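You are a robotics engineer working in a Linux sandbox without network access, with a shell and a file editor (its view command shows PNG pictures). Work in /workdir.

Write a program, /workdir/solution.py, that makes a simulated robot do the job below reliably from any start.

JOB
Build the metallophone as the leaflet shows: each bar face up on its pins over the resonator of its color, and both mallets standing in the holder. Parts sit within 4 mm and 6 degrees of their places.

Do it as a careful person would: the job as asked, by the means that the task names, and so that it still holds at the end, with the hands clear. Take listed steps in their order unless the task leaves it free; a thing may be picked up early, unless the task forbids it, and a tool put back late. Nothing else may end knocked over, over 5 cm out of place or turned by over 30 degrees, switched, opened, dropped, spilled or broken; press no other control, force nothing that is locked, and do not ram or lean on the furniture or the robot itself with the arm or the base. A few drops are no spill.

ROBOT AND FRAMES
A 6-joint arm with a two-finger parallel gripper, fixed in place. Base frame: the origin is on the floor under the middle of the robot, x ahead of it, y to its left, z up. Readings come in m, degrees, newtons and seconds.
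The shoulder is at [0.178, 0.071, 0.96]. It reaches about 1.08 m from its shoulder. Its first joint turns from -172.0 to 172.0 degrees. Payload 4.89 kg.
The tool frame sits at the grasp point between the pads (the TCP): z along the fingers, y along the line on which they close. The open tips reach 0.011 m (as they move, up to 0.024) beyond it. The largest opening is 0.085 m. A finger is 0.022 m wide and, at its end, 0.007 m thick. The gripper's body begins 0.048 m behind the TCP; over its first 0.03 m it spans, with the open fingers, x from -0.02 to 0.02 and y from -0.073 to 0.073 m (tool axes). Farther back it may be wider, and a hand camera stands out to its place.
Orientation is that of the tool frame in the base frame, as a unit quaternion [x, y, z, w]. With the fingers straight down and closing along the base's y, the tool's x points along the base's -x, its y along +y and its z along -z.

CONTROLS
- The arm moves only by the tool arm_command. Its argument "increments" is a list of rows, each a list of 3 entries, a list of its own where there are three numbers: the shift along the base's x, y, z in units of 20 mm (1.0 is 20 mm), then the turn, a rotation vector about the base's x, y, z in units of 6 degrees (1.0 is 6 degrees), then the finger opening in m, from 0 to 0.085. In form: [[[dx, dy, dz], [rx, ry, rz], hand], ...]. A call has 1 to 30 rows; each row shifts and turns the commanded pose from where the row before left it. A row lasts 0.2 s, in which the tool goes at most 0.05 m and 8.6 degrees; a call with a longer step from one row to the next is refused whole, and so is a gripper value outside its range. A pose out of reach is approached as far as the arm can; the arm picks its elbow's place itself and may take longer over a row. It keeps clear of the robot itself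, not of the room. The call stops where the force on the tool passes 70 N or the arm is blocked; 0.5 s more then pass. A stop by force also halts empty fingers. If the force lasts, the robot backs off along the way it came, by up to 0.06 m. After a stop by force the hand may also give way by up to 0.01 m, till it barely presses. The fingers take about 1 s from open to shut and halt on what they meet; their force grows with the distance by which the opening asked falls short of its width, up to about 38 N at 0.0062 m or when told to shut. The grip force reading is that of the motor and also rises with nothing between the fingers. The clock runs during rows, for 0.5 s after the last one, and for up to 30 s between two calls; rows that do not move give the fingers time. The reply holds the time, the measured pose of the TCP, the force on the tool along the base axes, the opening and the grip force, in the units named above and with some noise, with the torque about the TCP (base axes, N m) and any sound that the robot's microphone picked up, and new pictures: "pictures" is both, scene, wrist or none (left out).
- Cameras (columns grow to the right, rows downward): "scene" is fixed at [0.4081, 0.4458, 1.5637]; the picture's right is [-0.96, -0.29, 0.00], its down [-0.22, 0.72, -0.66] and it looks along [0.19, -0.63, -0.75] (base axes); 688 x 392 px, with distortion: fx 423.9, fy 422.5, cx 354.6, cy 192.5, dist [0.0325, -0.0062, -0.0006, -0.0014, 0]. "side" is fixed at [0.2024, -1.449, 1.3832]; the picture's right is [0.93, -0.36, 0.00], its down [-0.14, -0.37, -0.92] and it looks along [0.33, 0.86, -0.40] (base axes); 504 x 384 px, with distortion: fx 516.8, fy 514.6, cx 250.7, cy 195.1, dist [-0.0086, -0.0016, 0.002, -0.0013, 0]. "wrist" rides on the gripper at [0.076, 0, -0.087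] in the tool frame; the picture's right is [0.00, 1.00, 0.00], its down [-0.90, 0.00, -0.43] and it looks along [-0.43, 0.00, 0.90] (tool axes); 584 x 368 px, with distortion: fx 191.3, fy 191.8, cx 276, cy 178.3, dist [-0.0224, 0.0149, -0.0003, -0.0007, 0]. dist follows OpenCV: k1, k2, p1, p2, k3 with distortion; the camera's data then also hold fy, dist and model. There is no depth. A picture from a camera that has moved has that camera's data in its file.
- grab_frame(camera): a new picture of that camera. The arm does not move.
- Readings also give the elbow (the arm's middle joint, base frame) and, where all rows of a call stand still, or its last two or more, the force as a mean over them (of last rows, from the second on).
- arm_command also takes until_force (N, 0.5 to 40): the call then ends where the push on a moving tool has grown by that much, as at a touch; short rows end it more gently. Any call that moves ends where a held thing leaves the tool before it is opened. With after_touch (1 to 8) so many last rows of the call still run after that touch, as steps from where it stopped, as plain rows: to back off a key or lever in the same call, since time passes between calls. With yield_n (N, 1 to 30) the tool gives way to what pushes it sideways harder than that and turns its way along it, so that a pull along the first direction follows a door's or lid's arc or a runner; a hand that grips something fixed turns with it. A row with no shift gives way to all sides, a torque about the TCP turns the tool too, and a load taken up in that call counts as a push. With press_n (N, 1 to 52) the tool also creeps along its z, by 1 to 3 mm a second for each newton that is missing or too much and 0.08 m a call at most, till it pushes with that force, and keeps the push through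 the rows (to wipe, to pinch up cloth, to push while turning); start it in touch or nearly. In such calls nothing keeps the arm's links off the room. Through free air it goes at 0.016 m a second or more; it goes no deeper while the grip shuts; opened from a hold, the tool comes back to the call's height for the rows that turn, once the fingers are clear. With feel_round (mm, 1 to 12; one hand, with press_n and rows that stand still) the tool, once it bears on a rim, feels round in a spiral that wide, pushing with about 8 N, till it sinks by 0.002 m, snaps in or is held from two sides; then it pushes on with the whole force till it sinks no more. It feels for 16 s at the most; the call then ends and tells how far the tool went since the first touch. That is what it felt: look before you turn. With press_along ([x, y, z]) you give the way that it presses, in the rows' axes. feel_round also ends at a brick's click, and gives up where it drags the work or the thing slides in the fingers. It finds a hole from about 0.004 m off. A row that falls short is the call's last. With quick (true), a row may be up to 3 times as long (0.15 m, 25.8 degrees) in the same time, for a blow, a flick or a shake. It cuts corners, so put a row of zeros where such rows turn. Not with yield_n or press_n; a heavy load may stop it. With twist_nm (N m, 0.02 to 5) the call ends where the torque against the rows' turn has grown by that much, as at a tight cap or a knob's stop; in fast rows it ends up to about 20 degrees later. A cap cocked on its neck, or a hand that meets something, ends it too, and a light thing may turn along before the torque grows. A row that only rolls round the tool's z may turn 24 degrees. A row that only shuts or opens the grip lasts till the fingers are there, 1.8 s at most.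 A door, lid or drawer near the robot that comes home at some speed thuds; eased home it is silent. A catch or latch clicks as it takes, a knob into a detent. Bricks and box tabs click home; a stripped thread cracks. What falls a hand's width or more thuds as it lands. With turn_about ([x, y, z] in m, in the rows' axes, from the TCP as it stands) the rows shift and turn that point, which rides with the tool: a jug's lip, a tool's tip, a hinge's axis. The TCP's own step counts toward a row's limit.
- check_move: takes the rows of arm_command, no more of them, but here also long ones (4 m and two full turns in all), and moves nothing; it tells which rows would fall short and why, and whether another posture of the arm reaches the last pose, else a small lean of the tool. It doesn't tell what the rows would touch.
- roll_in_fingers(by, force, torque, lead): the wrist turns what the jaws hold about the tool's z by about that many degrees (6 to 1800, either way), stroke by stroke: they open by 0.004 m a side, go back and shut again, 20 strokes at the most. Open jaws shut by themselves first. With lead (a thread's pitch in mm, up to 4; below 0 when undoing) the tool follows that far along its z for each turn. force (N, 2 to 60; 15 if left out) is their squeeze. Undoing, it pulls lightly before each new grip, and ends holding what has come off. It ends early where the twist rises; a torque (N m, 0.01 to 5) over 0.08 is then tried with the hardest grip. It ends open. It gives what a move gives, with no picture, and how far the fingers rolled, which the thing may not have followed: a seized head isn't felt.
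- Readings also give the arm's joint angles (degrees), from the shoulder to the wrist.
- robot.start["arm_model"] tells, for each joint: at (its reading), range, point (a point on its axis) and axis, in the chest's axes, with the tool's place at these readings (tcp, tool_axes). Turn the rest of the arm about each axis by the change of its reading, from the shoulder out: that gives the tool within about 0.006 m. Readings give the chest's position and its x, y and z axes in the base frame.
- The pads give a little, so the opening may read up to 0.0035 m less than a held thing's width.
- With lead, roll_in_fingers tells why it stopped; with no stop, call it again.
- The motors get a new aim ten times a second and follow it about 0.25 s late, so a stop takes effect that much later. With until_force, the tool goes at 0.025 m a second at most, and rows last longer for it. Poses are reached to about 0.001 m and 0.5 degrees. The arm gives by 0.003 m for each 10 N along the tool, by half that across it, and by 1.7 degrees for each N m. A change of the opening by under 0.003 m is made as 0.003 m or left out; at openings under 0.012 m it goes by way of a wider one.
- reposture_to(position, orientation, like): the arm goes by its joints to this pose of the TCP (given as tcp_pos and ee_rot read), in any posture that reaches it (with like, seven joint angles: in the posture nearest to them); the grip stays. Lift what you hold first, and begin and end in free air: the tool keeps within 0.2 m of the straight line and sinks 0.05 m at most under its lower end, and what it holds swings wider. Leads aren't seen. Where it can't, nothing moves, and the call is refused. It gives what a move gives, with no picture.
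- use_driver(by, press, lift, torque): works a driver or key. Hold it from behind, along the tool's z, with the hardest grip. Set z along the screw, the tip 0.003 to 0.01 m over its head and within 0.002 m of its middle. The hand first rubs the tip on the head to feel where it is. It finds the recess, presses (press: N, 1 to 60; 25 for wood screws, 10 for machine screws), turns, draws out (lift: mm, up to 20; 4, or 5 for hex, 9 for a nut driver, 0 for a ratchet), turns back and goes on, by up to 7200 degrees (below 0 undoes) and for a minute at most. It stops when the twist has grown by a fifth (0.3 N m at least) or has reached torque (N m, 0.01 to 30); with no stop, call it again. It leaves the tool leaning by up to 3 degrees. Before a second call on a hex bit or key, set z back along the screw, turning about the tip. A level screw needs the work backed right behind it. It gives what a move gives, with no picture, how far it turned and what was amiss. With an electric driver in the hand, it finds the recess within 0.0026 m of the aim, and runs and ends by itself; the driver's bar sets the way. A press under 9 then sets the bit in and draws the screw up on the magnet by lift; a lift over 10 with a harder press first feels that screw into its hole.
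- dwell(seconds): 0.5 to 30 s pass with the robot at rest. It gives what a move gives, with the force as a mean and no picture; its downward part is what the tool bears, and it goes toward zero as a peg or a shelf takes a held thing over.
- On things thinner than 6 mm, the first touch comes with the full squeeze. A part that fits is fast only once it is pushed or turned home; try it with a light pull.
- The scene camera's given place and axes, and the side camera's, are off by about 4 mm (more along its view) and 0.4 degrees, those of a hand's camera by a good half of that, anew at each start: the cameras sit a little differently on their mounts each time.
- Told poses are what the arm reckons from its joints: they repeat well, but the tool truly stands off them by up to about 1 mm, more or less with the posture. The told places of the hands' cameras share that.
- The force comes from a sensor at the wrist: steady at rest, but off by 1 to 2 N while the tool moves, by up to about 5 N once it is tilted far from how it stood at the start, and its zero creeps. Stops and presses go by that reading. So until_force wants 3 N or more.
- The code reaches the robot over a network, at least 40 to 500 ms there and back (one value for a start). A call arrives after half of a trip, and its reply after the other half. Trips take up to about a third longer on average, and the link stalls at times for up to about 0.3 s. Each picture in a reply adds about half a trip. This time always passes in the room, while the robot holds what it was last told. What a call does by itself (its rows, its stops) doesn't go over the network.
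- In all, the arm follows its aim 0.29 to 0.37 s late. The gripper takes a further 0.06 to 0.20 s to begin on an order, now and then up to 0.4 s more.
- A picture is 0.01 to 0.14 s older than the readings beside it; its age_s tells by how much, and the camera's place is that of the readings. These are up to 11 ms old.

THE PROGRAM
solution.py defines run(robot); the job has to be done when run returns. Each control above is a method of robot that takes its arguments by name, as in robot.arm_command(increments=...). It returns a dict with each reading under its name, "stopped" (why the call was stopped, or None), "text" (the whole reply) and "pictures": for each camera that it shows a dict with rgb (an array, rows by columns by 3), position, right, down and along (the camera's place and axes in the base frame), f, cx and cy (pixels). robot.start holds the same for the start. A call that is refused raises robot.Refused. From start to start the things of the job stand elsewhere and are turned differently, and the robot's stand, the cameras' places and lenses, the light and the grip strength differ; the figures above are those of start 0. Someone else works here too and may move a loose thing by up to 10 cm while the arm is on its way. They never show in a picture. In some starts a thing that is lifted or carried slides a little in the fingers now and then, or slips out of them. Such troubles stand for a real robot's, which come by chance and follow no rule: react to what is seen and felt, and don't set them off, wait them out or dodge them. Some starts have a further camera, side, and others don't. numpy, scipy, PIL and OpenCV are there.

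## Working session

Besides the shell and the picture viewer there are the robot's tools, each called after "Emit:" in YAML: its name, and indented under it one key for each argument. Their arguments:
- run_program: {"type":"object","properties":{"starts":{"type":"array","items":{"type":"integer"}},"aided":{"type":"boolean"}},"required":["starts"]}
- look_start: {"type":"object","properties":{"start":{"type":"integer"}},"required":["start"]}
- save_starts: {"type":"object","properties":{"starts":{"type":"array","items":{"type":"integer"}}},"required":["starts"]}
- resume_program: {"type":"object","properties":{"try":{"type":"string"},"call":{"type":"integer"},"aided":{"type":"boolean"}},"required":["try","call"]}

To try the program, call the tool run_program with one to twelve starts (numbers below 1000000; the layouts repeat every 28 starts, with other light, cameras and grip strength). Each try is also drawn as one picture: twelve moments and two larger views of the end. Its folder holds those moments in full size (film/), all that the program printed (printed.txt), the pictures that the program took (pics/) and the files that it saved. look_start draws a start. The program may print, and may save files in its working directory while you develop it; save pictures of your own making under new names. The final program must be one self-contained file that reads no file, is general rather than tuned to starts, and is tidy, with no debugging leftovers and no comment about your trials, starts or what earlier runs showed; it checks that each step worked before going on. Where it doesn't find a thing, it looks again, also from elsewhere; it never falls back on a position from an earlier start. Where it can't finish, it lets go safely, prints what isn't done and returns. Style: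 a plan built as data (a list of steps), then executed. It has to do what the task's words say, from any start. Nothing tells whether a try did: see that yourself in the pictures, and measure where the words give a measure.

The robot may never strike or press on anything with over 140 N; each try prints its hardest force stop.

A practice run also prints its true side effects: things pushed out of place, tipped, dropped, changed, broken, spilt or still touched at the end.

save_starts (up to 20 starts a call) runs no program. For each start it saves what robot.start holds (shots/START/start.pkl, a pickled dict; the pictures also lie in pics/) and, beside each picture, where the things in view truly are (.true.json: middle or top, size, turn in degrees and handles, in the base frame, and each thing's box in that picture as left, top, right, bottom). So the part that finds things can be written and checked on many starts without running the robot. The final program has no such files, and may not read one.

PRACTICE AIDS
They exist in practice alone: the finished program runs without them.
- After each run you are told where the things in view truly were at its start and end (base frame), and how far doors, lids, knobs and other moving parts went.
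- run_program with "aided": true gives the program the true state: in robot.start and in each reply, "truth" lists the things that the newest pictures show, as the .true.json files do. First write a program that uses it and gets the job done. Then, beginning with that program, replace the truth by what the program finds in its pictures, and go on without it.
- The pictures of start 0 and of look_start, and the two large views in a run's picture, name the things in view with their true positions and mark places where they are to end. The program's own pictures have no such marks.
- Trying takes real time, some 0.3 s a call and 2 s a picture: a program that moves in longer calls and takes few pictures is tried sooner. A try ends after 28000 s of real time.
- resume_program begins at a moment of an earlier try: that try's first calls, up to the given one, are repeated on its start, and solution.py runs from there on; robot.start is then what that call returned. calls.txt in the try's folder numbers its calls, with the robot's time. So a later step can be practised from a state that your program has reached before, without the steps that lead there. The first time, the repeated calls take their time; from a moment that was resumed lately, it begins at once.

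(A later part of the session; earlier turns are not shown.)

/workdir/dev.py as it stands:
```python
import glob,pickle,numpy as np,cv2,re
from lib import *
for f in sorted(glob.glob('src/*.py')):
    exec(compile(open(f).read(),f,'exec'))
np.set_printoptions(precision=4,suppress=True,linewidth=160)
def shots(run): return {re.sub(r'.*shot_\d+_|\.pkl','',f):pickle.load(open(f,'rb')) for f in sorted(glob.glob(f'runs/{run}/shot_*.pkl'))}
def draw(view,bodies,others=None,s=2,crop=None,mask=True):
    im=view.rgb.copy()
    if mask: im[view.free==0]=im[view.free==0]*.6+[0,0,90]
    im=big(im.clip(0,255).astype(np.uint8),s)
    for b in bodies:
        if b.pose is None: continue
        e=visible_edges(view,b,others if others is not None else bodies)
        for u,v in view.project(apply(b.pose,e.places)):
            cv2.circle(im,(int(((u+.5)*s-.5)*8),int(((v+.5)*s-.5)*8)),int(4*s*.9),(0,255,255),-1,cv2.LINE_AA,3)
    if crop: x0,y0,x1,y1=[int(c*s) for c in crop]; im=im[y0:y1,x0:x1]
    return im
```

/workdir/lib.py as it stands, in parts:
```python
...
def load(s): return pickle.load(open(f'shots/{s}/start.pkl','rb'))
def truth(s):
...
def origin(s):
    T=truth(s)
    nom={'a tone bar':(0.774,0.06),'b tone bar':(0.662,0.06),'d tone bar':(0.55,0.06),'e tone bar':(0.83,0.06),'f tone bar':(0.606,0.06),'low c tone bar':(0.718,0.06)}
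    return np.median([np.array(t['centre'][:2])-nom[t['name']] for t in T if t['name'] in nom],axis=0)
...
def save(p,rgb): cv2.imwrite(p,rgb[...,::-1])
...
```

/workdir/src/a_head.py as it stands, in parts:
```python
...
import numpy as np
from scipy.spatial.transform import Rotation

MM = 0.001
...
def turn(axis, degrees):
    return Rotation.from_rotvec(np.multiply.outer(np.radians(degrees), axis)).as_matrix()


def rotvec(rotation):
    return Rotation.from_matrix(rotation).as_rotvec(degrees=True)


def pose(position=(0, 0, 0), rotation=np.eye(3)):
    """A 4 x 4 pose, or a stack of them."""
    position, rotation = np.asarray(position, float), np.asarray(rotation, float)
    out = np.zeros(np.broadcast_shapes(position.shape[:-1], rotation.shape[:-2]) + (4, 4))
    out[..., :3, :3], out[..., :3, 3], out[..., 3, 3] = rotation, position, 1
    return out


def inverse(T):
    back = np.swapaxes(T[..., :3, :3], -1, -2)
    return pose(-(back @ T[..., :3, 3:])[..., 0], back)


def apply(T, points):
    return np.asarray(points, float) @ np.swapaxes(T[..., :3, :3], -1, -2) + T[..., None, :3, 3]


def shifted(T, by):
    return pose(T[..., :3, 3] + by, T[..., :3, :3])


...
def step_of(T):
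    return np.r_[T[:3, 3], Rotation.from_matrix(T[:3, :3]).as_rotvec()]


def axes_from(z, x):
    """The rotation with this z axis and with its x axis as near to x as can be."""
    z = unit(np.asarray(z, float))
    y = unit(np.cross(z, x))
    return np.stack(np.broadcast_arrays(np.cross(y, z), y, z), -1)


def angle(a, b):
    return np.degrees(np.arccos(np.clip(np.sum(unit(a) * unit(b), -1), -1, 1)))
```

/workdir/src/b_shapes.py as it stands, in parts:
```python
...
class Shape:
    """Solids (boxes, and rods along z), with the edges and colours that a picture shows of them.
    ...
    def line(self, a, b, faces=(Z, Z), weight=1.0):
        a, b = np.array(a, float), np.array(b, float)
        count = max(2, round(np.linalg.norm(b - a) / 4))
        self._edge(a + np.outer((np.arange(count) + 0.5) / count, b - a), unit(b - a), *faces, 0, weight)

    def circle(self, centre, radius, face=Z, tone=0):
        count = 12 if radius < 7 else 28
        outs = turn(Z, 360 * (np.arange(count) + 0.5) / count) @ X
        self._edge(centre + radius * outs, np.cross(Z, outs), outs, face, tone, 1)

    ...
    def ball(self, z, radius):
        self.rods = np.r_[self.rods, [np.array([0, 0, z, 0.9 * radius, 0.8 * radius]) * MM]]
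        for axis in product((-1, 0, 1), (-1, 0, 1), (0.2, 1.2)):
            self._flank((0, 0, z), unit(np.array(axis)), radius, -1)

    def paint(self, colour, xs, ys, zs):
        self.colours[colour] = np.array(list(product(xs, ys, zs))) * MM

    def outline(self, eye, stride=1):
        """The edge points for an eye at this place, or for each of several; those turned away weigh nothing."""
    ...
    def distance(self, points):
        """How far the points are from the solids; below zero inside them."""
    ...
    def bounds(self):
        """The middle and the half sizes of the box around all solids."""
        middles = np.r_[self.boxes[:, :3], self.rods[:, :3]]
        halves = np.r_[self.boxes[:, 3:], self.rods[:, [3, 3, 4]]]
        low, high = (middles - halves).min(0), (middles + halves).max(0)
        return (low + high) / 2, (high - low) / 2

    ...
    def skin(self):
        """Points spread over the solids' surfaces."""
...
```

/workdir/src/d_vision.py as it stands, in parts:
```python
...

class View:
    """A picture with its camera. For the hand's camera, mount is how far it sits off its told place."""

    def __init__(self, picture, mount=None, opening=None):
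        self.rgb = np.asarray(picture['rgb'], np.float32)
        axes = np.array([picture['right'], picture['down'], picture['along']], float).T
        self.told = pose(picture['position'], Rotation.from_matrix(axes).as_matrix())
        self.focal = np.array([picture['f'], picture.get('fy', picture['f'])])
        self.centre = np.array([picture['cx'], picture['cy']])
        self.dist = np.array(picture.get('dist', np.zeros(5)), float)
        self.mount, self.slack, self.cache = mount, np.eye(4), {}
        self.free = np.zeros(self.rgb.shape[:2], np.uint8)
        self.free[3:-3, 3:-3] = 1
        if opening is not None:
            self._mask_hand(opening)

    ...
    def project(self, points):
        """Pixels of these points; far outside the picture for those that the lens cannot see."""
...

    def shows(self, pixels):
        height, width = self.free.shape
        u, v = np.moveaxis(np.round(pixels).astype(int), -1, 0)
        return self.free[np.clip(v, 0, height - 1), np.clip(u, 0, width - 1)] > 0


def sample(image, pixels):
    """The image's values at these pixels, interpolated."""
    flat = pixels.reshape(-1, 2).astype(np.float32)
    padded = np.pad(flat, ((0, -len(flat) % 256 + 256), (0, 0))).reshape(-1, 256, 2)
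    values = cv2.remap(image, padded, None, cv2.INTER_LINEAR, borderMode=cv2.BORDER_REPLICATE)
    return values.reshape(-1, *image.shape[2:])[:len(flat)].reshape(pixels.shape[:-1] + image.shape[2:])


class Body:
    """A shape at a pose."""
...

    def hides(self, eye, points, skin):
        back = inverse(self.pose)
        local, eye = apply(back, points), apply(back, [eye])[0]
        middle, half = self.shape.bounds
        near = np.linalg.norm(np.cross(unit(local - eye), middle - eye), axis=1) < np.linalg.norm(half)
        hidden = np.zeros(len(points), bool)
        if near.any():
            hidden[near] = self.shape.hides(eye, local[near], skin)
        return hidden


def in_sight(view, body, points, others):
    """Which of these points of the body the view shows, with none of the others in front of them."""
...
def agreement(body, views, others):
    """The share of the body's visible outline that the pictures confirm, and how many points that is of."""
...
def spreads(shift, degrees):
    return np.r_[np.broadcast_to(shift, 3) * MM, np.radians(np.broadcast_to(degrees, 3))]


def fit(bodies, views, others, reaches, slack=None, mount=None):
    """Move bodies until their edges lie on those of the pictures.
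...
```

```bash
cd /workdir && cat > src/b_things.py <<'E'
# The frame's origin is on the mat under the middle of its row of holes, with y towards its wide end.
NOTES = [('red', 'low C', 0), ('orange', 'D', 2), ('yellow', 'E', 4), ('green', 'F', 5),
         ('blue', 'G', 7), ('purple', 'A', 9), ('pink', 'B', 11), ('white', 'high C', 12)]
HOLE_ROW = 140 - 40.0 * np.arange(8)
FRAME_TOP, HOLDER_TOP, MAT_THICKNESS = 75, 53, 9
PEG_Y, RAIL_SLANT = 171, 0.0588
COLLAR, FELT_TOP, BAR_THICKNESS = 12, 16, 8
MALLET_HOLES = [(24, -200), (-24, -200)]


def rail_x(y):
    """How far the rails run from the frame's middle line."""
    return 46.25 + RAIL_SLANT * y


def frame_shape():
    shape = Shape()
    shape.box((-26, 26), (-161, 161), (FRAME_TOP - 10, FRAME_TOP), 0.5)
    shape.box((-76, 76), (161, 181), (0, FRAME_TOP), 0.5)
    shape.box((-55.5, 55.5), (-161, -181), (0, FRAME_TOP), 0.5)
    shape.box((-42, 42), (-181, -218), (0, HOLDER_TOP), 0.5)
    for side in (-1, 1):
        shape.box((side * 34, side * 44), (-161, 161), (6, 16), 0)
        for y in (PEG_Y, -PEG_Y):
            shape.rod(side * rail_x(y), y, (FRAME_TOP, FRAME_TOP + 11), 3, 1)
    for x, y in MALLET_HOLES:
        shape.circle((x, y, HOLDER_TOP), 4.4, tone=-1)
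    for y in HOLE_ROW:
        shape.circle((0, y, FRAME_TOP), 13.6)
    shape.paint('walnut', (-20, 20), np.linspace(-200, 170, 12), [HOLDER_TOP + 15])
    return shape


def tube_shape(colour, semitone):
    """A resonator along z, with its origin in the middle of its mouth."""
    shape, length = Shape(), 81.9 / 2 ** (semitone / 12) - 3
    shape.rod(0, 0, (-COLLAR, 0), 16)
    shape.rod(0, 0, (-length, -COLLAR), 12.8)
    shape.circle((0, 0, 0), 16)
    shape.circle((0, 0, 0), 10, tone=-1)
    shape.circle((0, 0, -COLLAR), 16, -Z)
    shape.circle((0, 0, -length), 12.8, -Z)
    shape.paint(colour, (-8.5, 8.5), (-8.5, 8.5), np.linspace(-1, 4 - length, 5))
    return shape


def rail_shape():
    """A pin rail along x, with its origin in the middle of its underside."""
    shape = Shape()
    shape.box((-182, 182), (-8, 8), (0, 13))
    shape.box((-157.5, 157.5), (-5.5, 5.5), (13, FELT_TOP), 0.5)
    for end in (-1, 1):
        shape.circle((end * 171.3, 0, 13), 3.4, tone=-1)
    for x in 1.0017 * HOLE_ROW:
        shape.rod(x, 0, (FELT_TOP, 32.5), 1.9, -1)
    shape.paint('maple', np.linspace(-178, 178, 8), (-7, 7), [3])
    shape.paint('black', 1.0017 * HOLE_ROW, [0], [26])
    return shape


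def bar_shape(colour, semitone, y):
    """A tone bar along x, with its origin in the middle of its face."""
    shape, half = Shape(), 99.5 / 2 ** (semitone / 24)
    shape.box((-half, half), (-13, 13), (-BAR_THICKNESS, 0))
    for end in (-1, 1):
        shape.circle((end * rail_x(y), 0, 0), 2.7, tone=-1)
        shape.line((end * 22, -13, 0), (end * 22, 13, 0))
    shape.paint('steel', (4 - half, -29, 29, half - 4), (-8, 8), [0])
    shape.paint(colour, (-18, -14, 14, 18), (-8, 0, 8), [0])
    return shape


def mallet_shape():
    """A mallet along z, with its origin at the end of its handle."""
    shape = Shape()
    shape.rod(0, 0, (0, 179), 3.6, 1)
    shape.ball(189, 10.5)
    shape.circle((0, 0, 0), 3.6, -Z, 1)
    shape.paint('maple', [0], [0], np.linspace(4, 172, 12))
    shape.paint('black', (-4, 4), (-4, 4), (185, 193))
    return shape


E
cat > oracle.py <<'E'
from dev import *
import os
RUNS={int(r.split('start')[1]):r for r in sorted(os.listdir('runs')) if r[:3] in('005','006')}
BAR={'low':0,'d':1,'e':2,'f':3,'g':4,'a':5,'b':6}
def survey(start):
    sh=shots(RUNS[start]); mount=np.eye(4)
    return {n:View(c,mount,c['w']) for n,c in sh.items()},mount
def known(start):
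    o=np.r_[origin(start%28),0]; B={}
    B['frame']=Body(frame_shape(),pose(o+[.75,-.25,.749]))
    for t in truth(start%28):
        c=np.array(t['centre']); nm=t['name'].split()[0]
        if t['tilt']: continue
        if 'reson' in t['name']:
            n=[x for x in NOTES if x[0]==nm][0]; B[nm]=Body(tube_shape(nm,n[2]),pose([c[0],c[1],t['foot_top_z'][1]]))
        if 'bar' in t['name']:
            i=BAR[nm]; B[NOTES[i][1]]=Body(bar_shape(NOTES[i][0],NOTES[i][2],HOLE_ROW[i]),pose([c[0],c[1],.764],turn(Z,t['yaw'])))
        if 'rail' in t['name']: B['rail%d'%('rail0' in B)]=Body(rail_shape(),pose([c[0],c[1],t['foot_top_z'][0]],turn(Z,t['yaw'])))
    B['high C']=Body(bar_shape('white',12,-140),pose(o+[.606,-.6,.764],turn(Z,90)))
    for i,x in enumerate((.786,.834)): B['mallet%d'%i]=Body(mallet_shape(),pose(o+[x,-.498,.7655],axes_from(-Y,X)))
    return B
if __name__=='__main__':
    data={}
    for s in RUNS:
        V,mount=survey(s); B=known(s); L=list(B.values()); vs=list(V.values())
        fit({b:spreads(4,1) for b in L},vs,L,[5,3,2],mount=spreads(3,.3))
        print(s,step_of(mount)*[1e3,1e3,1e3,57.3,57.3,57.3],[round(agreement(b,vs,L)[0],2) for b in L],flush=True)
        for n,b in B.items():
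            for col,pts in b.shape.colours.items():
                for vn,v in V.items():
                    P=apply(b.pose,pts); ok=in_sight(v,b,P,L)
                    if ok.any(): data.setdefault((col,'tube' if n==col else 'x'),[]).append((s,vn,sample(v.rgb,v.project(P[ok]))))
        pickle.dump(({n:b.pose for n,b in B.items()},mount),open(f'v/or_{s}.pkl','wb'))
    pickle.dump(data,open('v/col.pkl','wb'))
E
time python oracle.py
```

```text
17 [-1.2427 -2.1933 -0.8173  0.0471  0.1353 -0.1528] [np.float64(0.83), np.float64(0.81), np.float64(0.81), np.float64(0.8), np.float64(0.91), np.float64(0.75), np.float64(0.8), np.float64(0.95), np.float64(0.83), np.float64(0.82), np.float64(0.83), np.float64(0.91), np.float64(0.88), np.float64(0.83), np.float64(0.76), np.float64(0.85), np.float64(0.77), np.float64(0.82), np.float64(0.77)]
3 [ 0.6689 -1.3783  3.3163 -0.2669 -0.1177  0.0033] [np.float64(0.8), np.float64(0.77), np.float64(0.77), np.float64(0.75), np.float64(0.88), np.float64(0.68), np.float64(0.78), np.float64(0.92), np.float64(0.79), np.float64(0.79), np.float64(0.76), np.float64(0.88), np.float64(0.86), np.float64(0.82), np.float64(0.77), np.float64(0.7), np.float64(0.82), np.float64(0.77), np.float64(0.85), np.float64(0.77)]
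13 [ 1.0581  2.1245 -2.746  -0.1826 -0.1242  0.2153] [np.float64(0.82), np.float64(0.78), np.float64(0.8), np.float64(0.85), np.float64(0.9), np.float64(0.63), np.float64(0.78), np.float64(0.91), np.float64(0.82), np.float64(0.81), np.float64(0.88), np.float64(0.89), np.float64(0.89), np.float64(0.85), np.float64(0.86), np.float64(0.86), np.float64(0.89), np.float64(0.77), np.float64(0.86), np.float64(0.79)]
14 [-2.5274 -0.3243  4.2355  0.0767 -0.0474  0.0491] [np.float64(0.74), np.float64(0.76), np.float64(0.79), np.float64(0.76), np.float64(0.9), np.float64(0.7), np.float64(0.8), np.float64(0.88), np.float64(0.74), np.float64(0.8), np.float64(0.81), np.float64(0.75), np.float64(0.8), np.float64(0.77), np.float64(0.76), np.float64(0.8), np.float64(0.77), np.float64(0.79), np.float64(0.75)]
18 [ 0.3214  0.7403 -5.9697 -0.2337 -0.3391 -0.0236] [np.float64(0.82), np.float64(0.82), np.float64(0.8), np.float64(0.48), np.float64(0.89), np.float64(0.77), np.float64(0.79), np.float64(0.85), np.float64(0.82), np.float64(0.82), np.float64(0.84), np.float64(0.87), np.float64(0.89), np.float64(0.84), np.float64(0.87), np.float64(0.68), np.float64(0.47), np.float64(0.73), np.float64(0.89), np.float64(0.78)]
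19 [ 1.4185 -1.9812 -2.8823 -0.0598  0.0408  0.0759] [np.float64(0.78), np.float64(0.74), np.float64(0.77), np.float64(0.78), np.float64(0.88), np.float64(0.67), np.float64(0.78), np.float64(0.76), np.float64(0.79), np.float64(0.8), np.float64(0.83), np.float64(0.82), np.float64(0.82), np.float64(0.77), np.float64(0.8), np.float64(0.83), np.float64(0.78), np.float64(0.85), np.float64(0.8)]
22 [-1.6269  0.5743 -5.784   0.007   0.0121  0.2757] [np.float64(0.82), np.float64(0.81), np.float64(0.83), np.float64(0.85), np.float64(0.91), np.float64(0.76), np.float64(0.82), np.float64(0.91), np.float64(0.83), np.float64(0.85), np.float64(0.88), np.float64(0.89), np.float64(0.8), np.float64(0.88), np.float64(0.89), np.float64(0.88), np.float64(0.79), np.float64(0.81), np.float64(0.75)]
25 [ 0.0659 -0.1532  3.7058  0.0616  0.1193 -0.1203] [np.float64(0.86), np.float64(0.84), np.float64(0.82), np.float64(0.87), np.float64(0.93), np.float64(0.76), np.float64(0.83), np.float64(0.95), np.float64(0.82), np.float64(0.86), np.float64(0.89), np.float64(0.92), np.float64(0.86), np.float64(0.88), np.float64(0.85), np.float64(0.78), np.float64(0.88), np.float64(0.8)]
27 [-0.5464 -0.6542 -4.0479  0.1394  0.1312 -0.024 ] [np.float64(0.78), np.float64(0.79), np.float64(0.8), np.float64(0.87), np.float64(0.75), np.float64(0.76), np.float64(0.91), np.float64(0.79), np.float64(0.81), np.float64(0.85), np.float64(0.86), np.float64(0.83), np.float64(0.83), np.float64(0.81), np.float64(0.83), np.float64(0.84), np.float64(0.84), np.float64(0.85), np.float64(0.78)]
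28 [ 1.8104  0.1115  1.8202 -0.1276  0.1213  0.0515] [np.float64(0.81), np.float64(0.79), np.float64(0.84), np.float64(0.86), np.float64(0.89), np.float64(0.78), np.float64(0.82), np.float64(0.92), np.float64(0.82), np.float64(0.85), np.float64(0.86), np.float64(0.86), np.float64(0.88), np.float64(0.85), np.float64(0.85), np.float64(0.87), np.float64(0.84), np.float64(0.81), np.float64(0.83), np.float64(0.81)]
29 [ 1.2456  0.7476  0.3557 -0.1608  0.0737  0.2904] [np.float64(0.81), np.float64(0.85), np.float64(0.85), np.float64(0.85), np.float64(0.88), np.float64(0.74), np.float64(0.78), np.float64(0.81), np.float64(0.84), np.float64(0.87), np.float64(0.87), np.float64(0.9), np.float64(0.85), np.float64(0.77), np.float64(0.85), np.float64(0.86), np.float64(0.78), np.float64(0.86), np.float64(0.79)]
38 [ 1.2466  0.7494  0.6909 -0.3558  0.155  -0.2209] [np.float64(0.75), np.float64(0.74), np.float64(0.79), np.float64(0.45), np.float64(0.89), np.float64(0.73), np.float64(0.77), np.float64(0.9), np.float64(0.77), np.float64(0.79), np.float64(0.83), np.float64(0.77), np.float64(0.8), np.float64(0.79), np.float64(0.82), np.float64(0.83), np.float64(0.81), np.float64(0.79), np.float64(0.73)]
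4 [-1.2575  1.5958  0.928  -0.1414  0.049  -0.1011] [np.float64(0.81), np.float64(0.83), np.float64(0.83), np.float64(0.87), np.float64(0.92), np.float64(0.76), np.float64(0.79), np.float64(0.92), np.float64(0.79), np.float64(0.83), np.float64(0.85), np.float64(0.86), np.float64(0.89), np.float64(0.86), np.float64(0.86), np.float64(0.86), np.float64(0.78), np.float64(0.84), np.float64(0.74)]
48 [ 1.0326 -0.2257 -1.5369  0.1467  0.379   0.0277] [np.float64(0.67), np.float64(0.75), np.float64(0.76), np.float64(0.71), np.float64(0.86), np.float64(0.66), np.float64(0.75), np.float64(0.85), np.float64(0.71), np.float64(0.8), np.float64(0.77), np.float64(0.78), np.float64(0.75), np.float64(0.74), np.float64(0.7), np.float64(0.75), np.float64(0.72), np.float64(0.78), np.float64(0.8), np.float64(0.77)]
real	0m27.285s
user	0m27.298s
sys	0m0.116s
```

```bash
cd /workdir && cat > v/col.py <<'E'
import sys; sys.path.insert(0,'.')
from oracle import *
d=pickle.load(open('v/col.pkl','rb'))
keys=sorted(d); W=88; rows=[]
for s in RUNS:
    row=[]
    for k in keys:
        px=[p for ss,vn,p in d[k] if ss==s]
        t=np.zeros((60,W,3),np.uint8)
        if px:
            px=np.concatenate(px); px=px[np.argsort(px.sum(1))]
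            t[:56,:W-4]=px[np.linspace(0,len(px)-1,W-4).astype(int)]
        row.append(t)
    rows.append(np.hstack(row))
save('v/a.png',np.vstack(rows)); print(keys)
for k in keys:
    px=np.concatenate([p for _,_,p in d[k]]); 
    hsv=cv2.cvtColor(px[None].astype(np.float32)/255,cv2.COLOR_RGB2HSV)[0]
    h=hsv[:,0]; m=np.degrees(np.angle(np.mean(np.exp(1j*np.radians(h))))); h=(h-m+180)%360-180+m
    print(k,'H',np.percentile(h,[10,25,50,75,90]).round(),'S',np.percentile(hsv[:,1],[10,25,50,75,90]).round(2),'V',np.percentile(hsv[:,2],[10,50,90]).round(2))
E
python v/col.py
```

```text
[('black', 'x'), ('blue', 'tube'), ('blue', 'x'), ('green', 'tube'), ('green', 'x'), ('maple', 'x'), ('orange', 'tube'), ('orange', 'x'), ('pink', 'tube'), ('pink', 'x'), ('purple', 'tube'), ('purple', 'x'), ('red', 'tube'), ('red', 'x'), ('steel', 'x'), ('walnut', 'x'), ('white', 'x'), ('yellow', 'tube'), ('yellow', 'x')]
('black', 'x') H [-70.   2.  11.  21.  31.] S [0.07 0.15 0.31 0.55 0.68] V [0.1  0.2  0.36]
('blue', 'tube') H [-146. -144. -140. -134. -107.] S [0.19 0.3  0.43 0.55 0.66] V [0.17 0.3  0.74]
('blue', 'x') H [-148. -146. -144. -141. -136.] S [0.23 0.27 0.34 0.42 0.46] V [0.55 0.74 0.9 ]
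('green', 'tube') H [ 92.  99. 107. 114. 121.] S [0.31 0.38 0.47 0.57 0.64] V [0.13 0.32 0.69]
('green', 'x') H [ 98. 101. 108. 112. 115.] S [0.4  0.44 0.48 0.51 0.54] V [0.52 0.63 0.76]
('maple', 'x') H [ 9. 25. 34. 38. 41.] S [0.3  0.36 0.43 0.53 0.62] V [0.33 0.65 0.94]
('orange', 'tube') H [15. 18. 20. 24. 28.] S [0.47 0.57 0.68 0.78 0.83] V [0.29 0.49 0.93]
('orange', 'x') H [24. 25. 26. 28. 30.] S [0.62 0.66 0.71 0.75 0.78] V [0.75 0.89 0.99]
('pink', 'tube') H [-32. -26. -18. -11.  -5.] S [0.19 0.27 0.33 0.41 0.51] V [0.26 0.56 0.93]
('pink', 'x') H [-29. -22. -15. -11.  -7.] S [0.24 0.26 0.29 0.34 0.36] V [0.73 0.88 1.  ]
('purple', 'tube') H [-91. -83. -71. -50. -33.] S [0.23 0.29 0.36 0.48 0.56] V [0.14 0.28 0.66]
('purple', 'x') H [-83. -78. -72. -55. -49.] S [0.29 0.32 0.35 0.38 0.4 ] V [0.4  0.56 0.69]
('red', 'tube') H [1. 3. 5. 7. 9.] S [0.44 0.56 0.67 0.74 0.79] V [0.27 0.41 0.84]
('red', 'x') H [5. 6. 8. 9. 9.] S [0.6  0.64 0.68 0.71 0.73] V [0.57 0.7  0.9 ]
('steel', 'x') H [-59.  27.  36.  50. 180.] S [0.01 0.03 0.09 0.17 0.21] V [0.55 0.72 0.98]
('walnut', 'x') H [23. 24. 26. 27. 29.] S [0.24 0.38 0.49 0.57 0.63] V [0.3  0.53 0.77]
('white', 'x') H [  0.  30.  60. 137. 195.] S [0.   0.01 0.03 0.07 0.13] V [0.91 0.97 1.  ]
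('yellow', 'tube') H [33. 37. 42. 47. 51.] S [0.43 0.53 0.68 0.8  0.85] V [0.31 0.49 0.91]
('yellow', 'x') H [45. 48. 50. 52. 55.] S [0.57 0.62 0.68 0.74 0.77] V [0.81 0.93 1.  ]
```

View /workdir/v/a.png

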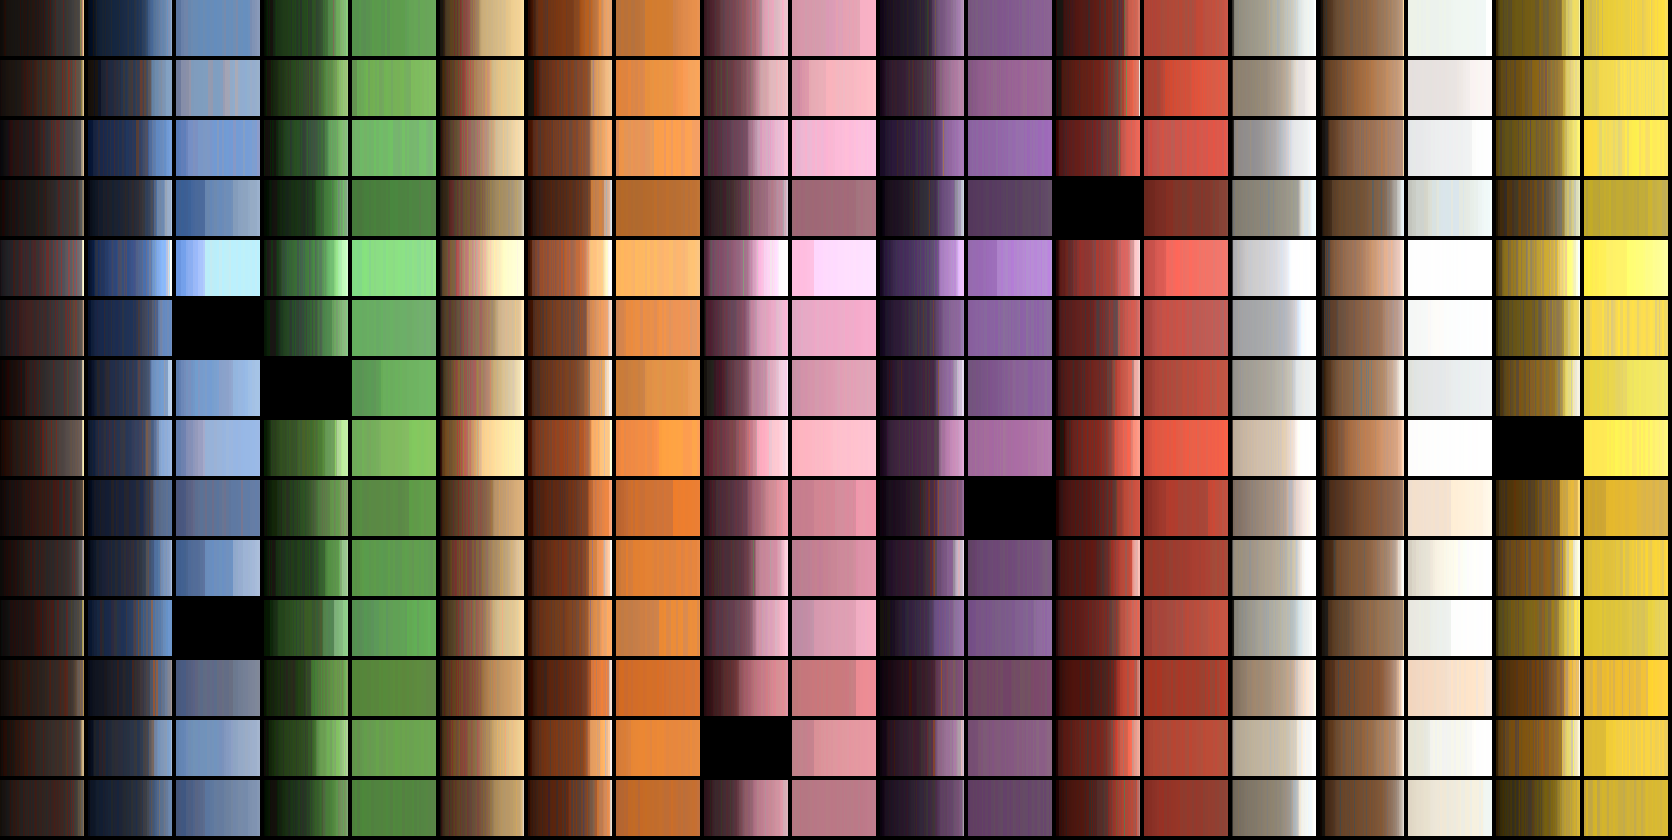

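```bash
cd /workdir && cat > v/col2.py <<'E'
import sys; sys.path.insert(0,'.')
from oracle import *
d=pickle.load(open('v/col.pkl','rb'))
G={}
for s in RUNS:
    V,_=survey(s)
    for n,v in V.items():
        px=v.rgb[v.free>0]+1; hi=px.max(1); 
        g=px[(px.min(1)>.7*hi)&(hi>50)&(hi<235)]
        G[s,n]=np.median(g/g.mean(1,keepdims=True),0)
    print(s,np.round([G[s,n][0]/G[s,n][2] for n in V],2))
for k in sorted(d):
    px=np.concatenate([p/G[s,n] for s,n,p in d[k]]); 
    hsv=cv2.cvtColor(px[None].astype(np.float32)/255,cv2.COLOR_RGB2HSV)[0]
    h=hsv[:,0]; m=np.degrees(np.angle(np.mean(np.exp(1j*np.radians(h))))); h=(h-m+180)%360-180+m
    print(k,'H',np.percentile(h,[10,25,50,75,90]).round(),'S',np.percentile(hsv[:,1],[10,25,50,75,90]).round(2),'V',np.percentile(hsv[:,2],[10,50,90]).round(2))
E
python v/col2.py
```

```text
17 [1.05 0.96 0.99 0.99 0.99 0.98 0.98 1.05 1.03 0.97 1.06 1.02]
3 [1.14 1.11 1.12 1.13 1.12 1.13 1.11 1.15 1.14 1.12 1.19 1.13]
13 [1.03 0.92 0.93 0.94 0.95 0.93 0.99 0.94 0.96]
14 [1.07 1.05 1.01 0.94 1.04 1.   0.95 1.02 1.08]
18 [0.9  0.89 0.88 0.89 0.9  0.88 0.91 0.9  0.89]
19 [1.03 0.95 0.94 0.93 0.96 0.96 0.99 0.92 1.03]
22 [1.   0.96 0.95 0.95 0.99 0.98 0.99 0.95 1.03]
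25 [1.11 1.1  1.09 1.11 1.12 1.11 1.13 1.11 1.1 ]
27 [1.1  1.08 1.07 1.06 1.08 1.08 1.11 1.05 1.14]
28 [0.99 0.98 0.98 0.97 1.01 0.97 1.   0.98 1.07]
29 [0.97 0.93 0.93 0.94 0.96 0.95 0.99 0.93 1.02]
38 [1.2  1.18 1.15 1.18 1.17 1.18 1.19 1.16 1.18]
4 [1.1  1.1  1.08 1.08 1.09 1.09 1.14 1.08 1.15]
48 [1.09 1.04 1.03 1.02 1.04 1.03 1.08 1.01 1.13]
('black', 'x') H [-35.  -0.   8.  17.  29.] S [0.06 0.11 0.27 0.54 0.67] V [0.1  0.2  0.36]
('blue', 'tube') H [-145. -143. -140. -135. -114.] S [0.21 0.33 0.44 0.57 0.65] V [0.17 0.3  0.74]
('blue', 'x') H [-146. -145. -143. -141. -138.] S [0.23 0.3  0.39 0.44 0.47] V [0.57 0.75 0.91]
('green', 'tube') H [ 99. 104. 109. 114. 119.] S [0.29 0.36 0.46 0.55 0.63] V [0.13 0.32 0.69]
('green', 'x') H [104. 105. 107. 110. 114.] S [0.41 0.44 0.47 0.5  0.52] V [0.52 0.63 0.77]
('maple', 'x') H [ 8. 24. 34. 37. 41.] S [0.29 0.35 0.42 0.51 0.6 ] V [0.33 0.64 0.93]
('orange', 'tube') H [15. 18. 20. 23. 27.] S [0.44 0.56 0.67 0.77 0.83] V [0.29 0.48 0.92]
('orange', 'x') H [24. 25. 26. 27. 30.] S [0.62 0.66 0.7  0.74 0.78] V [0.73 0.88 0.99]
('pink', 'tube') H [-31. -25. -19. -15. -10.] S [0.18 0.27 0.33 0.4  0.5 ] V [0.26 0.56 0.93]
('pink', 'x') H [-29. -23. -18. -15. -13.] S [0.21 0.26 0.31 0.33 0.35] V [0.71 0.87 1.02]
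('purple', 'tube') H [-87. -80. -72. -62. -44.] S [0.22 0.29 0.36 0.48 0.55] V [0.13 0.27 0.66]
('purple', 'x') H [-78. -74. -70. -67. -65.] S [0.28 0.31 0.35 0.37 0.4 ] V [0.41 0.56 0.68]
('red', 'tube') H [2. 3. 5. 7. 8.] S [0.41 0.55 0.66 0.74 0.77] V [0.26 0.41 0.83]
('red', 'x') H [5. 6. 7. 8. 9.] S [0.61 0.64 0.67 0.69 0.72] V [0.55 0.7  0.89]
('steel', 'x') H [-134.   25.   33.   39.   52.] S [0.02 0.05 0.09 0.13 0.17] V [0.54 0.71 1.  ]
('walnut', 'x') H [22. 24. 25. 26. 27.] S [0.23 0.36 0.48 0.55 0.61] V [0.29 0.52 0.76]
('white', 'x') H [ 19.  39.  50. 205. 222.] S [0.01 0.03 0.06 0.08 0.1 ] V [0.89 0.96 1.05]
('yellow', 'tube') H [33. 37. 42. 46. 50.] S [0.41 0.53 0.67 0.8  0.85] V [0.3  0.49 0.9 ]
('yellow', 'x') H [47. 48. 49. 53. 56.] S [0.56 0.61 0.67 0.73 0.77] V [0.78 0.92 1.02]
```

```bash
cd /workdir && python - <<'E'
s=open('src/d_vision.py').read()
s=s.replace('''        self.mount, self.slack, self.cache = mount, np.eye(4), {}
''','''        self.mount, self.slack = mount, np.eye(4)
''')
s=s.replace('''    def shows(self, pixels):
        height, width = self.free.shape
        u, v = np.moveaxis(np.round(pixels).astype(int), -1, 0)
        return self.free[np.clip(v, 0, height - 1), np.clip(u, 0, width - 1)] > 0
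''','''    def cells(self, pixels):
        height, width = self.free.shape
        return np.clip(pixels[..., 1] + 0.5, 0, height - 1).astype(int), np.clip(pixels[..., 0] + 0.5, 0, width - 1).astype(int)

    def shows(self, pixels):
        return self.free[self.cells(pixels)] > 0

    @cached_property
    def likeness(self):
        """For each named colour, how well each pixel matches it, with the picture's greys made neutral."""
        pixels = self.rgb[self.free > 0] + 1
        top = pixels.max(1)
        greys = np.r_[pixels[(pixels.min(1) > 0.7 * top) & (top > 50) & (top < 235)], np.ones((99, 3))]
        cast = np.median(greys / greys.mean(1, keepdims=True), 0)
        hue, saturation, value = cv2.split(cv2.cvtColor((self.rgb / cast / 255).astype(np.float32), cv2.COLOR_RGB2HSV))

        def within(amount, low, high):
            return np.clip(np.minimum(amount - low, high - amount) / 0.12 + 0.5, 0, 1)

        return {name: (np.exp(-(((hue - middle + 180) % 360 - 180) / width) ** 4) * within(saturation, *saturations)
                       * within(value, *values)).astype(np.float16)
                for name, (middle, width, saturations, values) in COLOURS.items()}

    @cached_property
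    def edge_gaps(self):
        """For eight directions, how many pixels it is to the nearest edge that runs that way."""
        smooth = cv2.GaussianBlur(self.rgb, (0, 0), 0.7)
        du, dv = cv2.Sobel(smooth, cv2.CV_32F, 1, 0), cv2.Sobel(smooth, cv2.CV_32F, 0, 1)
        edges = cv2.Canny(du.astype(np.int16), dv.astype(np.int16), 25, 50, L2gradient=True) * self.free > 0
        doubled = np.arctan2(-2 * np.sum(du * dv, 2), np.sum(dv * dv - du * du, 2))
        return np.array([cv2.distanceTransform(np.uint8(~edges | (np.cos(doubled - k * np.pi / 4) < 0.75)), cv2.DIST_L2, 3)
                         for k in range(8)])

    @cached_property
    def segments(self):
        """The straight edges in the picture, each as the rays to its two ends in the camera's axes."""
        channels = np.clip(self.rgb[..., ::2], 0, 255).astype(np.uint8)
        found = [cv2.createLineSegmentDetector().detect(channel)[0] for channel in cv2.split(channels)]
        ends = np.concatenate([lines for lines in found if lines is not None] + [np.zeros((1, 1, 4))]).reshape(-1, 2, 2)
        lens = np.array([[self.focal[0], 0, self.centre[0]], [0, self.focal[1], self.centre[1]], [0, 0, 1]])
        flat = cv2.undistortPoints(ends.reshape(-1, 1, 2), lens, self.dist).reshape(-1, 2, 2)
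        keep = (np.linalg.norm(ends[:, 0] - ends[:, 1], axis=1) > 18) & self.shows(ends.mean(1))
        return np.dstack([flat, np.ones((len(flat), 2))])[keep]
''')
s=s.replace('''class View:''','''# name: (hue, its tolerance, range of saturation, range of value)
COLOURS = {'red': (5, 9, (0.42, 2), (0.12, 2)), 'orange': (23, 9, (0.52, 2), (0.2, 2)),
           'yellow': (48, 13, (0.45, 2), (0.2, 2)), 'green': (109, 25, (0.22, 2), (0.06, 2)),
           'blue': (217, 20, (0.25, 2), (0.08, 2)), 'purple': (288, 28, (0.18, 2), (0.06, 2)),
           'pink': (338, 18, (0.14, 0.58), (0.2, 2)), 'white': (0, 999, (-1, 0.2), (0.5, 2)),
           'steel': (0, 999, (-1, 0.22), (0.5, 2)), 'maple': (35, 15, (0.2, 0.68), (0.3, 2)),
           'walnut': (24, 11, (0.2, 0.75), (0.1, 0.85)), 'black': (0, 999, (-1, 2), (-1, 0.3)),
           'grey': (0, 999, (-1, 0.3), (0.15, 0.75))}


class View:''',1)
open('src/d_vision.py','w').write(s)
s=open('src/b_things.py').read()
s=s.replace('''def tube_shape''','''def mat_shape():
    """The mat, along x, with its origin in the middle of its top."""
    shape = Shape()
    shape.box((-439.5, 439.5), (-168, 168), (-MAT_THICKNESS, 0))
    shape.paint('grey', np.linspace(-425, 425, 7), (-155, 155), [0])
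    return shape


def leaflet_shape():
    """The leaflet's page, with its origin in the middle of its lower edge and y up the page."""
    shape = Shape()
    shape.box((-210, 210), (0, 297), (-3, 0))
    shape.paint('white', np.linspace(-203, 203, 5), (6, 100, 200, 291), [0])
    return shape


def tube_shape''',1)
open('src/b_things.py','w').write(s)
E
cat > src/e_find.py <<'E'
# ---------------------------------------------------------------- finding things

def rate(shape, poses, views, blur):
    """How well the pictures' edges (to within blur) and colours bear out each of these poses, from 0 to 1."""
    stride = max(1, (len(shape.edges) + len(shape.flanks)) // (24 if blur > 4 * MM else 70)) | 1
    back, totals = inverse(poses), np.zeros((4, len(poses)))
    middles = apply(poses, [shape.bounds[0]])[:, 0]
    for view in views:
        eye = view.pose[:3, 3]
        scale = view.focal[0] / np.linalg.norm(middles - eye, axis=1)
        probes = apply(poses, shape.bounds[0] + np.outer((-0.6, 0, 0.6), shape.bounds[1]))
        some = np.flatnonzero(view.shows(view.project(probes)).any(1))
        edges = shape.outline(apply(back[some], [eye])[:, 0], stride)
        pixels = view.project(apply(poses[some], edges.places))
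        along = view.project(apply(poses[some], edges.places + 1e-4 * edges.tangents)) - pixels
        ways = np.round(np.arctan2(along[..., 1], along[..., 0]) * 8 / np.pi).astype(int) % 8
        gaps = view.edge_gaps[(ways, *view.cells(pixels))] / np.maximum(blur * scale[some, None], 1.3)
        weights = edges.weights * view.shows(pixels) * scale[some, None] / edges.weights.shape[1]
        totals[:2, some] += np.sum(weights / (1 + gaps ** 2), 1), weights.sum(1)
        for colour, spots in shape.colours.items():
            pixels = view.project(apply(poses[some], spots))
            weights = view.shows(pixels) * scale[some, None] / len(shape.colours)
            totals[2:, some] += np.mean(weights * view.likeness[colour][view.cells(pixels)], 1), weights.mean(1)
    return totals[0] / (totals[1] + 150) * (0.25 + 0.75 * totals[2] / (totals[3] + 150))


def lowest(shape, poses):
    return apply(poses, shape.skin)[..., 2].min(-1)


def along_edges(shape, stances, views, levels, random, count=16000):
    """Poses that lay one of the shape's long edges onto a straight edge in a picture."""
    rays = np.concatenate([view.segments @ view.pose[:3, :3].T for view in views])
    eyes = np.concatenate([np.tile(view.pose[:3, 3], (len(view.segments), 1)) for view in views])
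    poses = []
    for stance in stances:
        places, tangents = np.hsplit(np.r_[shape.edges[:, :6], shape.flanks[:, :6]], 2)
        places = random.choice(places[np.abs(tangents @ stance[0]) > 0.999], 6 * count // len(stances)) @ stance.T
        heights = random.uniform(*levels, len(places)) + places[:, 2] - lowest(shape, pose(rotation=stance))
        pick = random.integers(len(rays), size=len(places))
        ends = eyes[pick, None] + rays[pick] * ((heights - eyes[pick, 2])[:, None] / np.minimum(rays[pick, :, 2], -0.1))[..., None]
        run = (ends[:, 1] - ends[:, 0]) * random.choice((-1, 1), (len(ends), 1))
        length = np.linalg.norm(run, axis=1) / shape.bounds[1].max()
        keep = (length < 2.1) & (length > random.uniform(0.1, 0.8, len(run))) & (rays[pick, :, 2].max(1) < -0.1)
        yaw = axes_from(Z, run[keep])
        poses.append(pose(ends[keep].mean(1) - (yaw @ places[keep, :, None])[..., 0], yaw @ stance)[:count // len(stances)])
    return np.concatenate(poses)


def around_colour(shape, views, region, levels, others, random, count=16000):
    """Poses of a tube, standing, leaning or lying, at the places that show its colour in all pictures."""
    (colour, spots), = shape.colours.items()
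    grid = np.stack(np.meshgrid(*(np.arange(low, high, 6 * MM) for low, high in region[:2]),
                                np.arange(levels[0] + 10 * MM, levels[1] + 50 * MM, 8 * MM), indexing='ij'), -1)
    total = seen = 0
    for view in views:
        pixels = view.project(grid)
        total, seen = total + view.likeness[colour][view.cells(pixels)] * view.shows(pixels), seen + view.shows(pixels)
    share = ndimage.uniform_filter(np.float32(total / (seen + 0.7)), 3)
    peaks = (share == ndimage.maximum_filter(share, 5)) & (share > 0.4 * share.max())
    places, share = grid[peaks], share[peaks]
    for other in others:
        share[other.distance(places) < 4 * MM] = 0
    places = places[np.argsort(-share)[:40]]
    places = places[(len(places) * random.random(count) ** 2).astype(int)] + random.normal(0, 7 * MM, (count, 3))
    tilt = np.choose(random.choice(4, count, p=(0.25, 0.05, 0.2, 0.5)), (0, 180, 86, random.uniform(20, 100, count)))
    rotations = turn(Z, random.uniform(0, 360, count)) @ turn(X, tilt)
    poses = pose(places - rotations @ spots.mean(0), rotations)
    return shifted(poses, np.outer(random.uniform(*levels, count) - lowest(shape, poses), Z))


def possible(shape, poses, region, others):
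    """Which poses lie in the region and cut into none of the other things."""
    points = apply(poses, shape.skin[::len(shape.skin) // 16 + 1])
    low, high = np.transpose(region)
    good = np.all((points.mean(1) > low) & (points.mean(1) < high), 1) & (points[..., 2].min(1) > low[2])
    for other in others:
        depth = other.distance(np.concatenate([points[good], points[good].mean(1, keepdims=True)], 1))
        good[good] = (depth.min(1) > -5 * MM) & (np.mean(depth < 3 * MM, 1) < 0.4)
    return good


def best_apart(shape, poses, scores, apart, count):
    """The best poses, leaving out those that nearly repeat a better one."""
    order = np.argsort(-scores)[:600]
    marks = apply(poses[order], shape.bounds[0] + np.array([[-1], [1]]) * shape.bounds[1] * (shape.bounds[1] == shape.bounds[1].max()))
    kept = []
    for k in range(len(order)):
        if len(kept) < count and not np.any(np.linalg.norm(marks[kept] - marks[k], axis=2).max(1) < apart):
            kept.append(k)
    return poses[order[kept]]


def colour_agreement(body, views, others):
    shares = []
    for colour, spots in body.shape.colours.items():
        points = apply(body.pose, spots)
        values = [view.likeness[colour][view.cells(view.project(points[in_sight(view, body, points, others)]))] for view in views]
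        shares.append(np.mean(np.concatenate(values + [[0.3]])))
    return np.mean(shares)


def search(shape, poses, views, region, others, random):
    """Refine these guesses; gives the best body and its quality, from 0 to 1."""
    middle, reach = shape.bounds[0], np.linalg.norm(shape.bounds[1])
    levers = np.sqrt(reach ** 2 - shape.bounds[1] ** 2)
    for blur, count in ((7 * MM, 60), (5 * MM, 30), (3.5 * MM, 16), (2.5 * MM, 8), (1.5 * MM, 4)):
        poses = poses[possible(shape, poses, region, others)]
        if not len(poses):
            return None, 0
        best = best_apart(shape, poses, rate(shape, poses, views, blur), 2.5 * blur, count)
        steps = random.normal(0, blur, (1600 // len(best), len(best), 6)) * (random.random((1600 // len(best), len(best), 6)) < 0.5)
        steps[0] = 0
        steps[..., :3] *= np.where(shape.bounds[1] > 0.8 * reach, 2, 0.7)
        turns = Rotation.from_rotvec((0.7 * steps[..., 3:] / levers).reshape(-1, 3)).as_matrix().reshape(*steps.shape[:2], 3, 3)
        poses = (best @ pose(middle + steps[..., :3] - turns @ middle, turns)).reshape(-1, 4, 4)
    results = []
    for at in best:
        body = Body(shape, at)
        fit({body: spreads(5, 8)}, views, others, (4, 2.5, 2))
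        share, count = agreement(body, views, others)
        results.append((body, share * count / (count + 15) * (0.5 + 0.5 * colour_agreement(body, views, others))))
    return max(results, key=lambda result: result[1])


E
sed -i 's/^from scipy.spatial.transform import Rotation/from scipy import ndimage\nfrom scipy.spatial.transform import Rotation/' src/a_head.py
python - <<'E'
s=open('/workdir/src/d_vision.py').read()
s=s.replace('''    def hides(self, eye, points, skin):
        back''','''    def distance(self, points, limit=0.03):
        """How far the points are from this body, up to the limit."""
        local, (middle, half) = apply(inverse(self.pose), points), self.shape.bounds
        near = np.all(np.abs(local - middle) < half + limit, -1)
        found = np.full(near.shape, limit)
        found[near] = np.minimum(self.shape.distance(local[near]), limit)
        return found

    def hides(self, eye, points, skin):
        back''')
open('/workdir/src/d_vision.py','w').write(s)
E
cat > v/f1.py <<'E'
import sys,time; sys.path.insert(0,'.')
from oracle import *
for s in list(RUNS)[2:]:
    V,mount=survey(s); st=pickle.load(open(f'runs/{RUNS[s]}/start.pkl','rb'))
    views=[V['over'],View(st['pictures']['wrist'],mount,.085)]+[View(st['pictures'][c]) for c in('scene','side') if c in st['pictures']]
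    rnd=np.random.default_rng(0); region=((.3,1.2),(-.8,.6),(.68,1.1)); t=time.time(); out=[]
    sh=frame_shape(); P=along_edges(sh,[turn(Z,90)],views,(.70,.80),rnd,30000); b,q=search(sh,P,views,region,[],rnd)
    o=np.r_[origin(s%28),0]+[.75,-.25,.749]
    print(s,len(P),round(q,2),(b.pose[:3,3]-o)*1e3,rotvec(b.pose[:3,:3]).round(1),round(time.time()-t,1))
    z=b.pose[2,3]
    for sh,stn,lv in((mat_shape(),np.eye(3),(z-.012,z-.006)),(leaflet_shape(),turn(X,60),(z-.013,z-.007))):
        t=time.time();P=along_edges(sh,[stn],views,lv,rnd); c,q=search(sh,P,views,region,[],rnd)
        print('    ',len(P),round(q,2),(c.pose[:3,3]-o)*1e3,c.pose[:3,0].round(3),c.pose[:3,2].round(3),round(time.time()-t,1),flush=True)
E
python v/f1.py
```

```text
13 30000 0.6 [-1.1654 -1.6688 -3.2343] [-0.1  0.8  0.7] 2.5
     16000 0.63 [-60.84   -19.0182   0.7425] [-0.003  1.     0.001] [ 0.03  -0.001  1.   ] 0.8
     16000 0.74 [149.8569 -24.2003   5.5274] [-0.008 -1.     0.006] [-0.868  0.01   0.496] 0.7
14 30000 0.54 [-0.5187  0.8176  4.1449] [0.2 0.5 0.1] 2.3
     16000 0.56 [-62.7913 -18.1108   4.8523] [-0.001  1.     0.003] [-0.001 -0.003  1.   ] 0.8
     16000 0.44 [139.6744 -21.3882  -3.1445] [-0.    -1.    -0.006] [-0.859 -0.003  0.513] 0.8
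18 30000 0.47 [-2.1629  0.6119 -4.162 ] [1.3 0.8 0.7] 2.3
     16000 0.59 [-61.4498 -19.8922  -0.8858] [ 0.002 -1.    -0.003] [ 0.02  -0.003  1.   ] 0.8
     16000 0.44 [-223.1407 -481.0598  -11.5269] [-0.005  1.     0.005] [0.876 0.002 0.482] 0.6
19 30000 0.56 [ 1.4646 -1.1445 -1.0962] [-0.4  0.6  0. ] 2.3
     16000 0.69 [-58.0088 -18.4575  -0.4998] [ 0.006 -1.     0.004] [-0.004  0.004  1.   ] 0.8
     16000 0.7 [154.5488 -17.4114  -3.7355] [ 0.008 -1.     0.001] [-0.868 -0.006  0.497] 0.7
22 30000 0.5 [ 3.7333 -2.8304 -5.8706] [-0.5  0.1 -0.1] 2.3
     16000 0.63 [-55.0812 -22.4721  -6.8245] [ 0.002 -1.    -0.01 ] [ 0.026 -0.01   1.   ] 0.8
     16000 0.65 [159.7051 -25.9862  -5.252 ] [-0.009 -1.     0.002] [-0.863  0.009  0.505] 0.7
25 30000 0.61 [-2.0021 -3.1977  5.4564] [-0.2 -0.1 -0.2] 2.2
     16000 0.58 [-58.2758 -21.7196   3.2351] [ 0.002  1.    -0.003] [0.009 0.003 1.   ] 0.7
     16000 0.64 [159.4458 -26.8821   4.9413] [-0.006 -1.     0.004] [-0.86   0.008  0.51 ] 0.7
27 30000 0.61 [ 3.2087 -2.2608 -1.5723] [-0.2 -0.2 -0.1] 2.1
     16000 0.69 [-58.093  -21.7657  -2.8315] [0.    1.    0.003] [-0.012 -0.003  1.   ] 0.7
     16000 0.7 [152.3766 -19.4159  -1.4282] [ 0.008 -1.    -0.003] [-0.857 -0.009  0.515] 0.6
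28 30000 0.55 [ 0.0129 -5.7087  0.3782] [-0.5  0.4 -0.1] 2.2
     16000 0.61 [-61.2804 -17.7412  -2.0449] [ 0.007  1.    -0.011] [-0.019  0.011  1.   ] 0.7
     16000 0.48 [153.8707 -23.3065  -4.2617] [-0.002 -1.     0.01 ] [-0.869  0.007  0.494] 0.7
29 30000 0.55 [-3.5676 -4.9595 -1.3663] [-0.6  1.3  0.1] 2.2
     16000 0.52 [-64.5905 -24.0395  -3.428 ] [ 0.006 -1.     0.008] [0.021 0.008 1.   ] 0.8
     16000 0.55 [151.0296 -21.5416  -5.9227] [-0.003 -1.     0.005] [-0.885  0.005  0.466] 0.7
38 30000 0.49 [ 4.7318 -6.7683 -8.8991] [ 0.1  1.1 -0.9] 2.4
     16000 0.52 [-60.5198 -23.4798  -6.1476] [-0.006 -1.    -0.008] [ 0.005 -0.008  1.   ] 0.9
     16000 0.61 [175.712  -31.5881 -14.5335] [-0.009 -1.     0.005] [-0.869  0.011  0.495] 0.8
4 30000 0.65 [-2.6895 -1.5686 -0.5371] [-0.   0.4 -0.2] 2.5
     16000 0.7 [-61.1224 -24.3542  -0.0535] [-0.002 -1.     0.005] [0.006 0.005 1.   ] 0.9
     16000 0.57 [149.6255 -20.2659   0.255 ] [-0.004 -1.     0.019] [-0.839  0.013  0.544] 0.8
48 30000 0.56 [-0.1734 -7.1577 -1.2595] [-0.6  0.  -0.3] 2.4
     16000 0.58 [-58.7942 -21.6052 -11.5862] [ 0.01   1.    -0.023] [-0.017  0.024  1.   ] 0.8
     16000 0.6 [146.4641 -24.1214   2.3736] [-0.017 -1.     0.018] [-0.855  0.023  0.518] 0.7
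```

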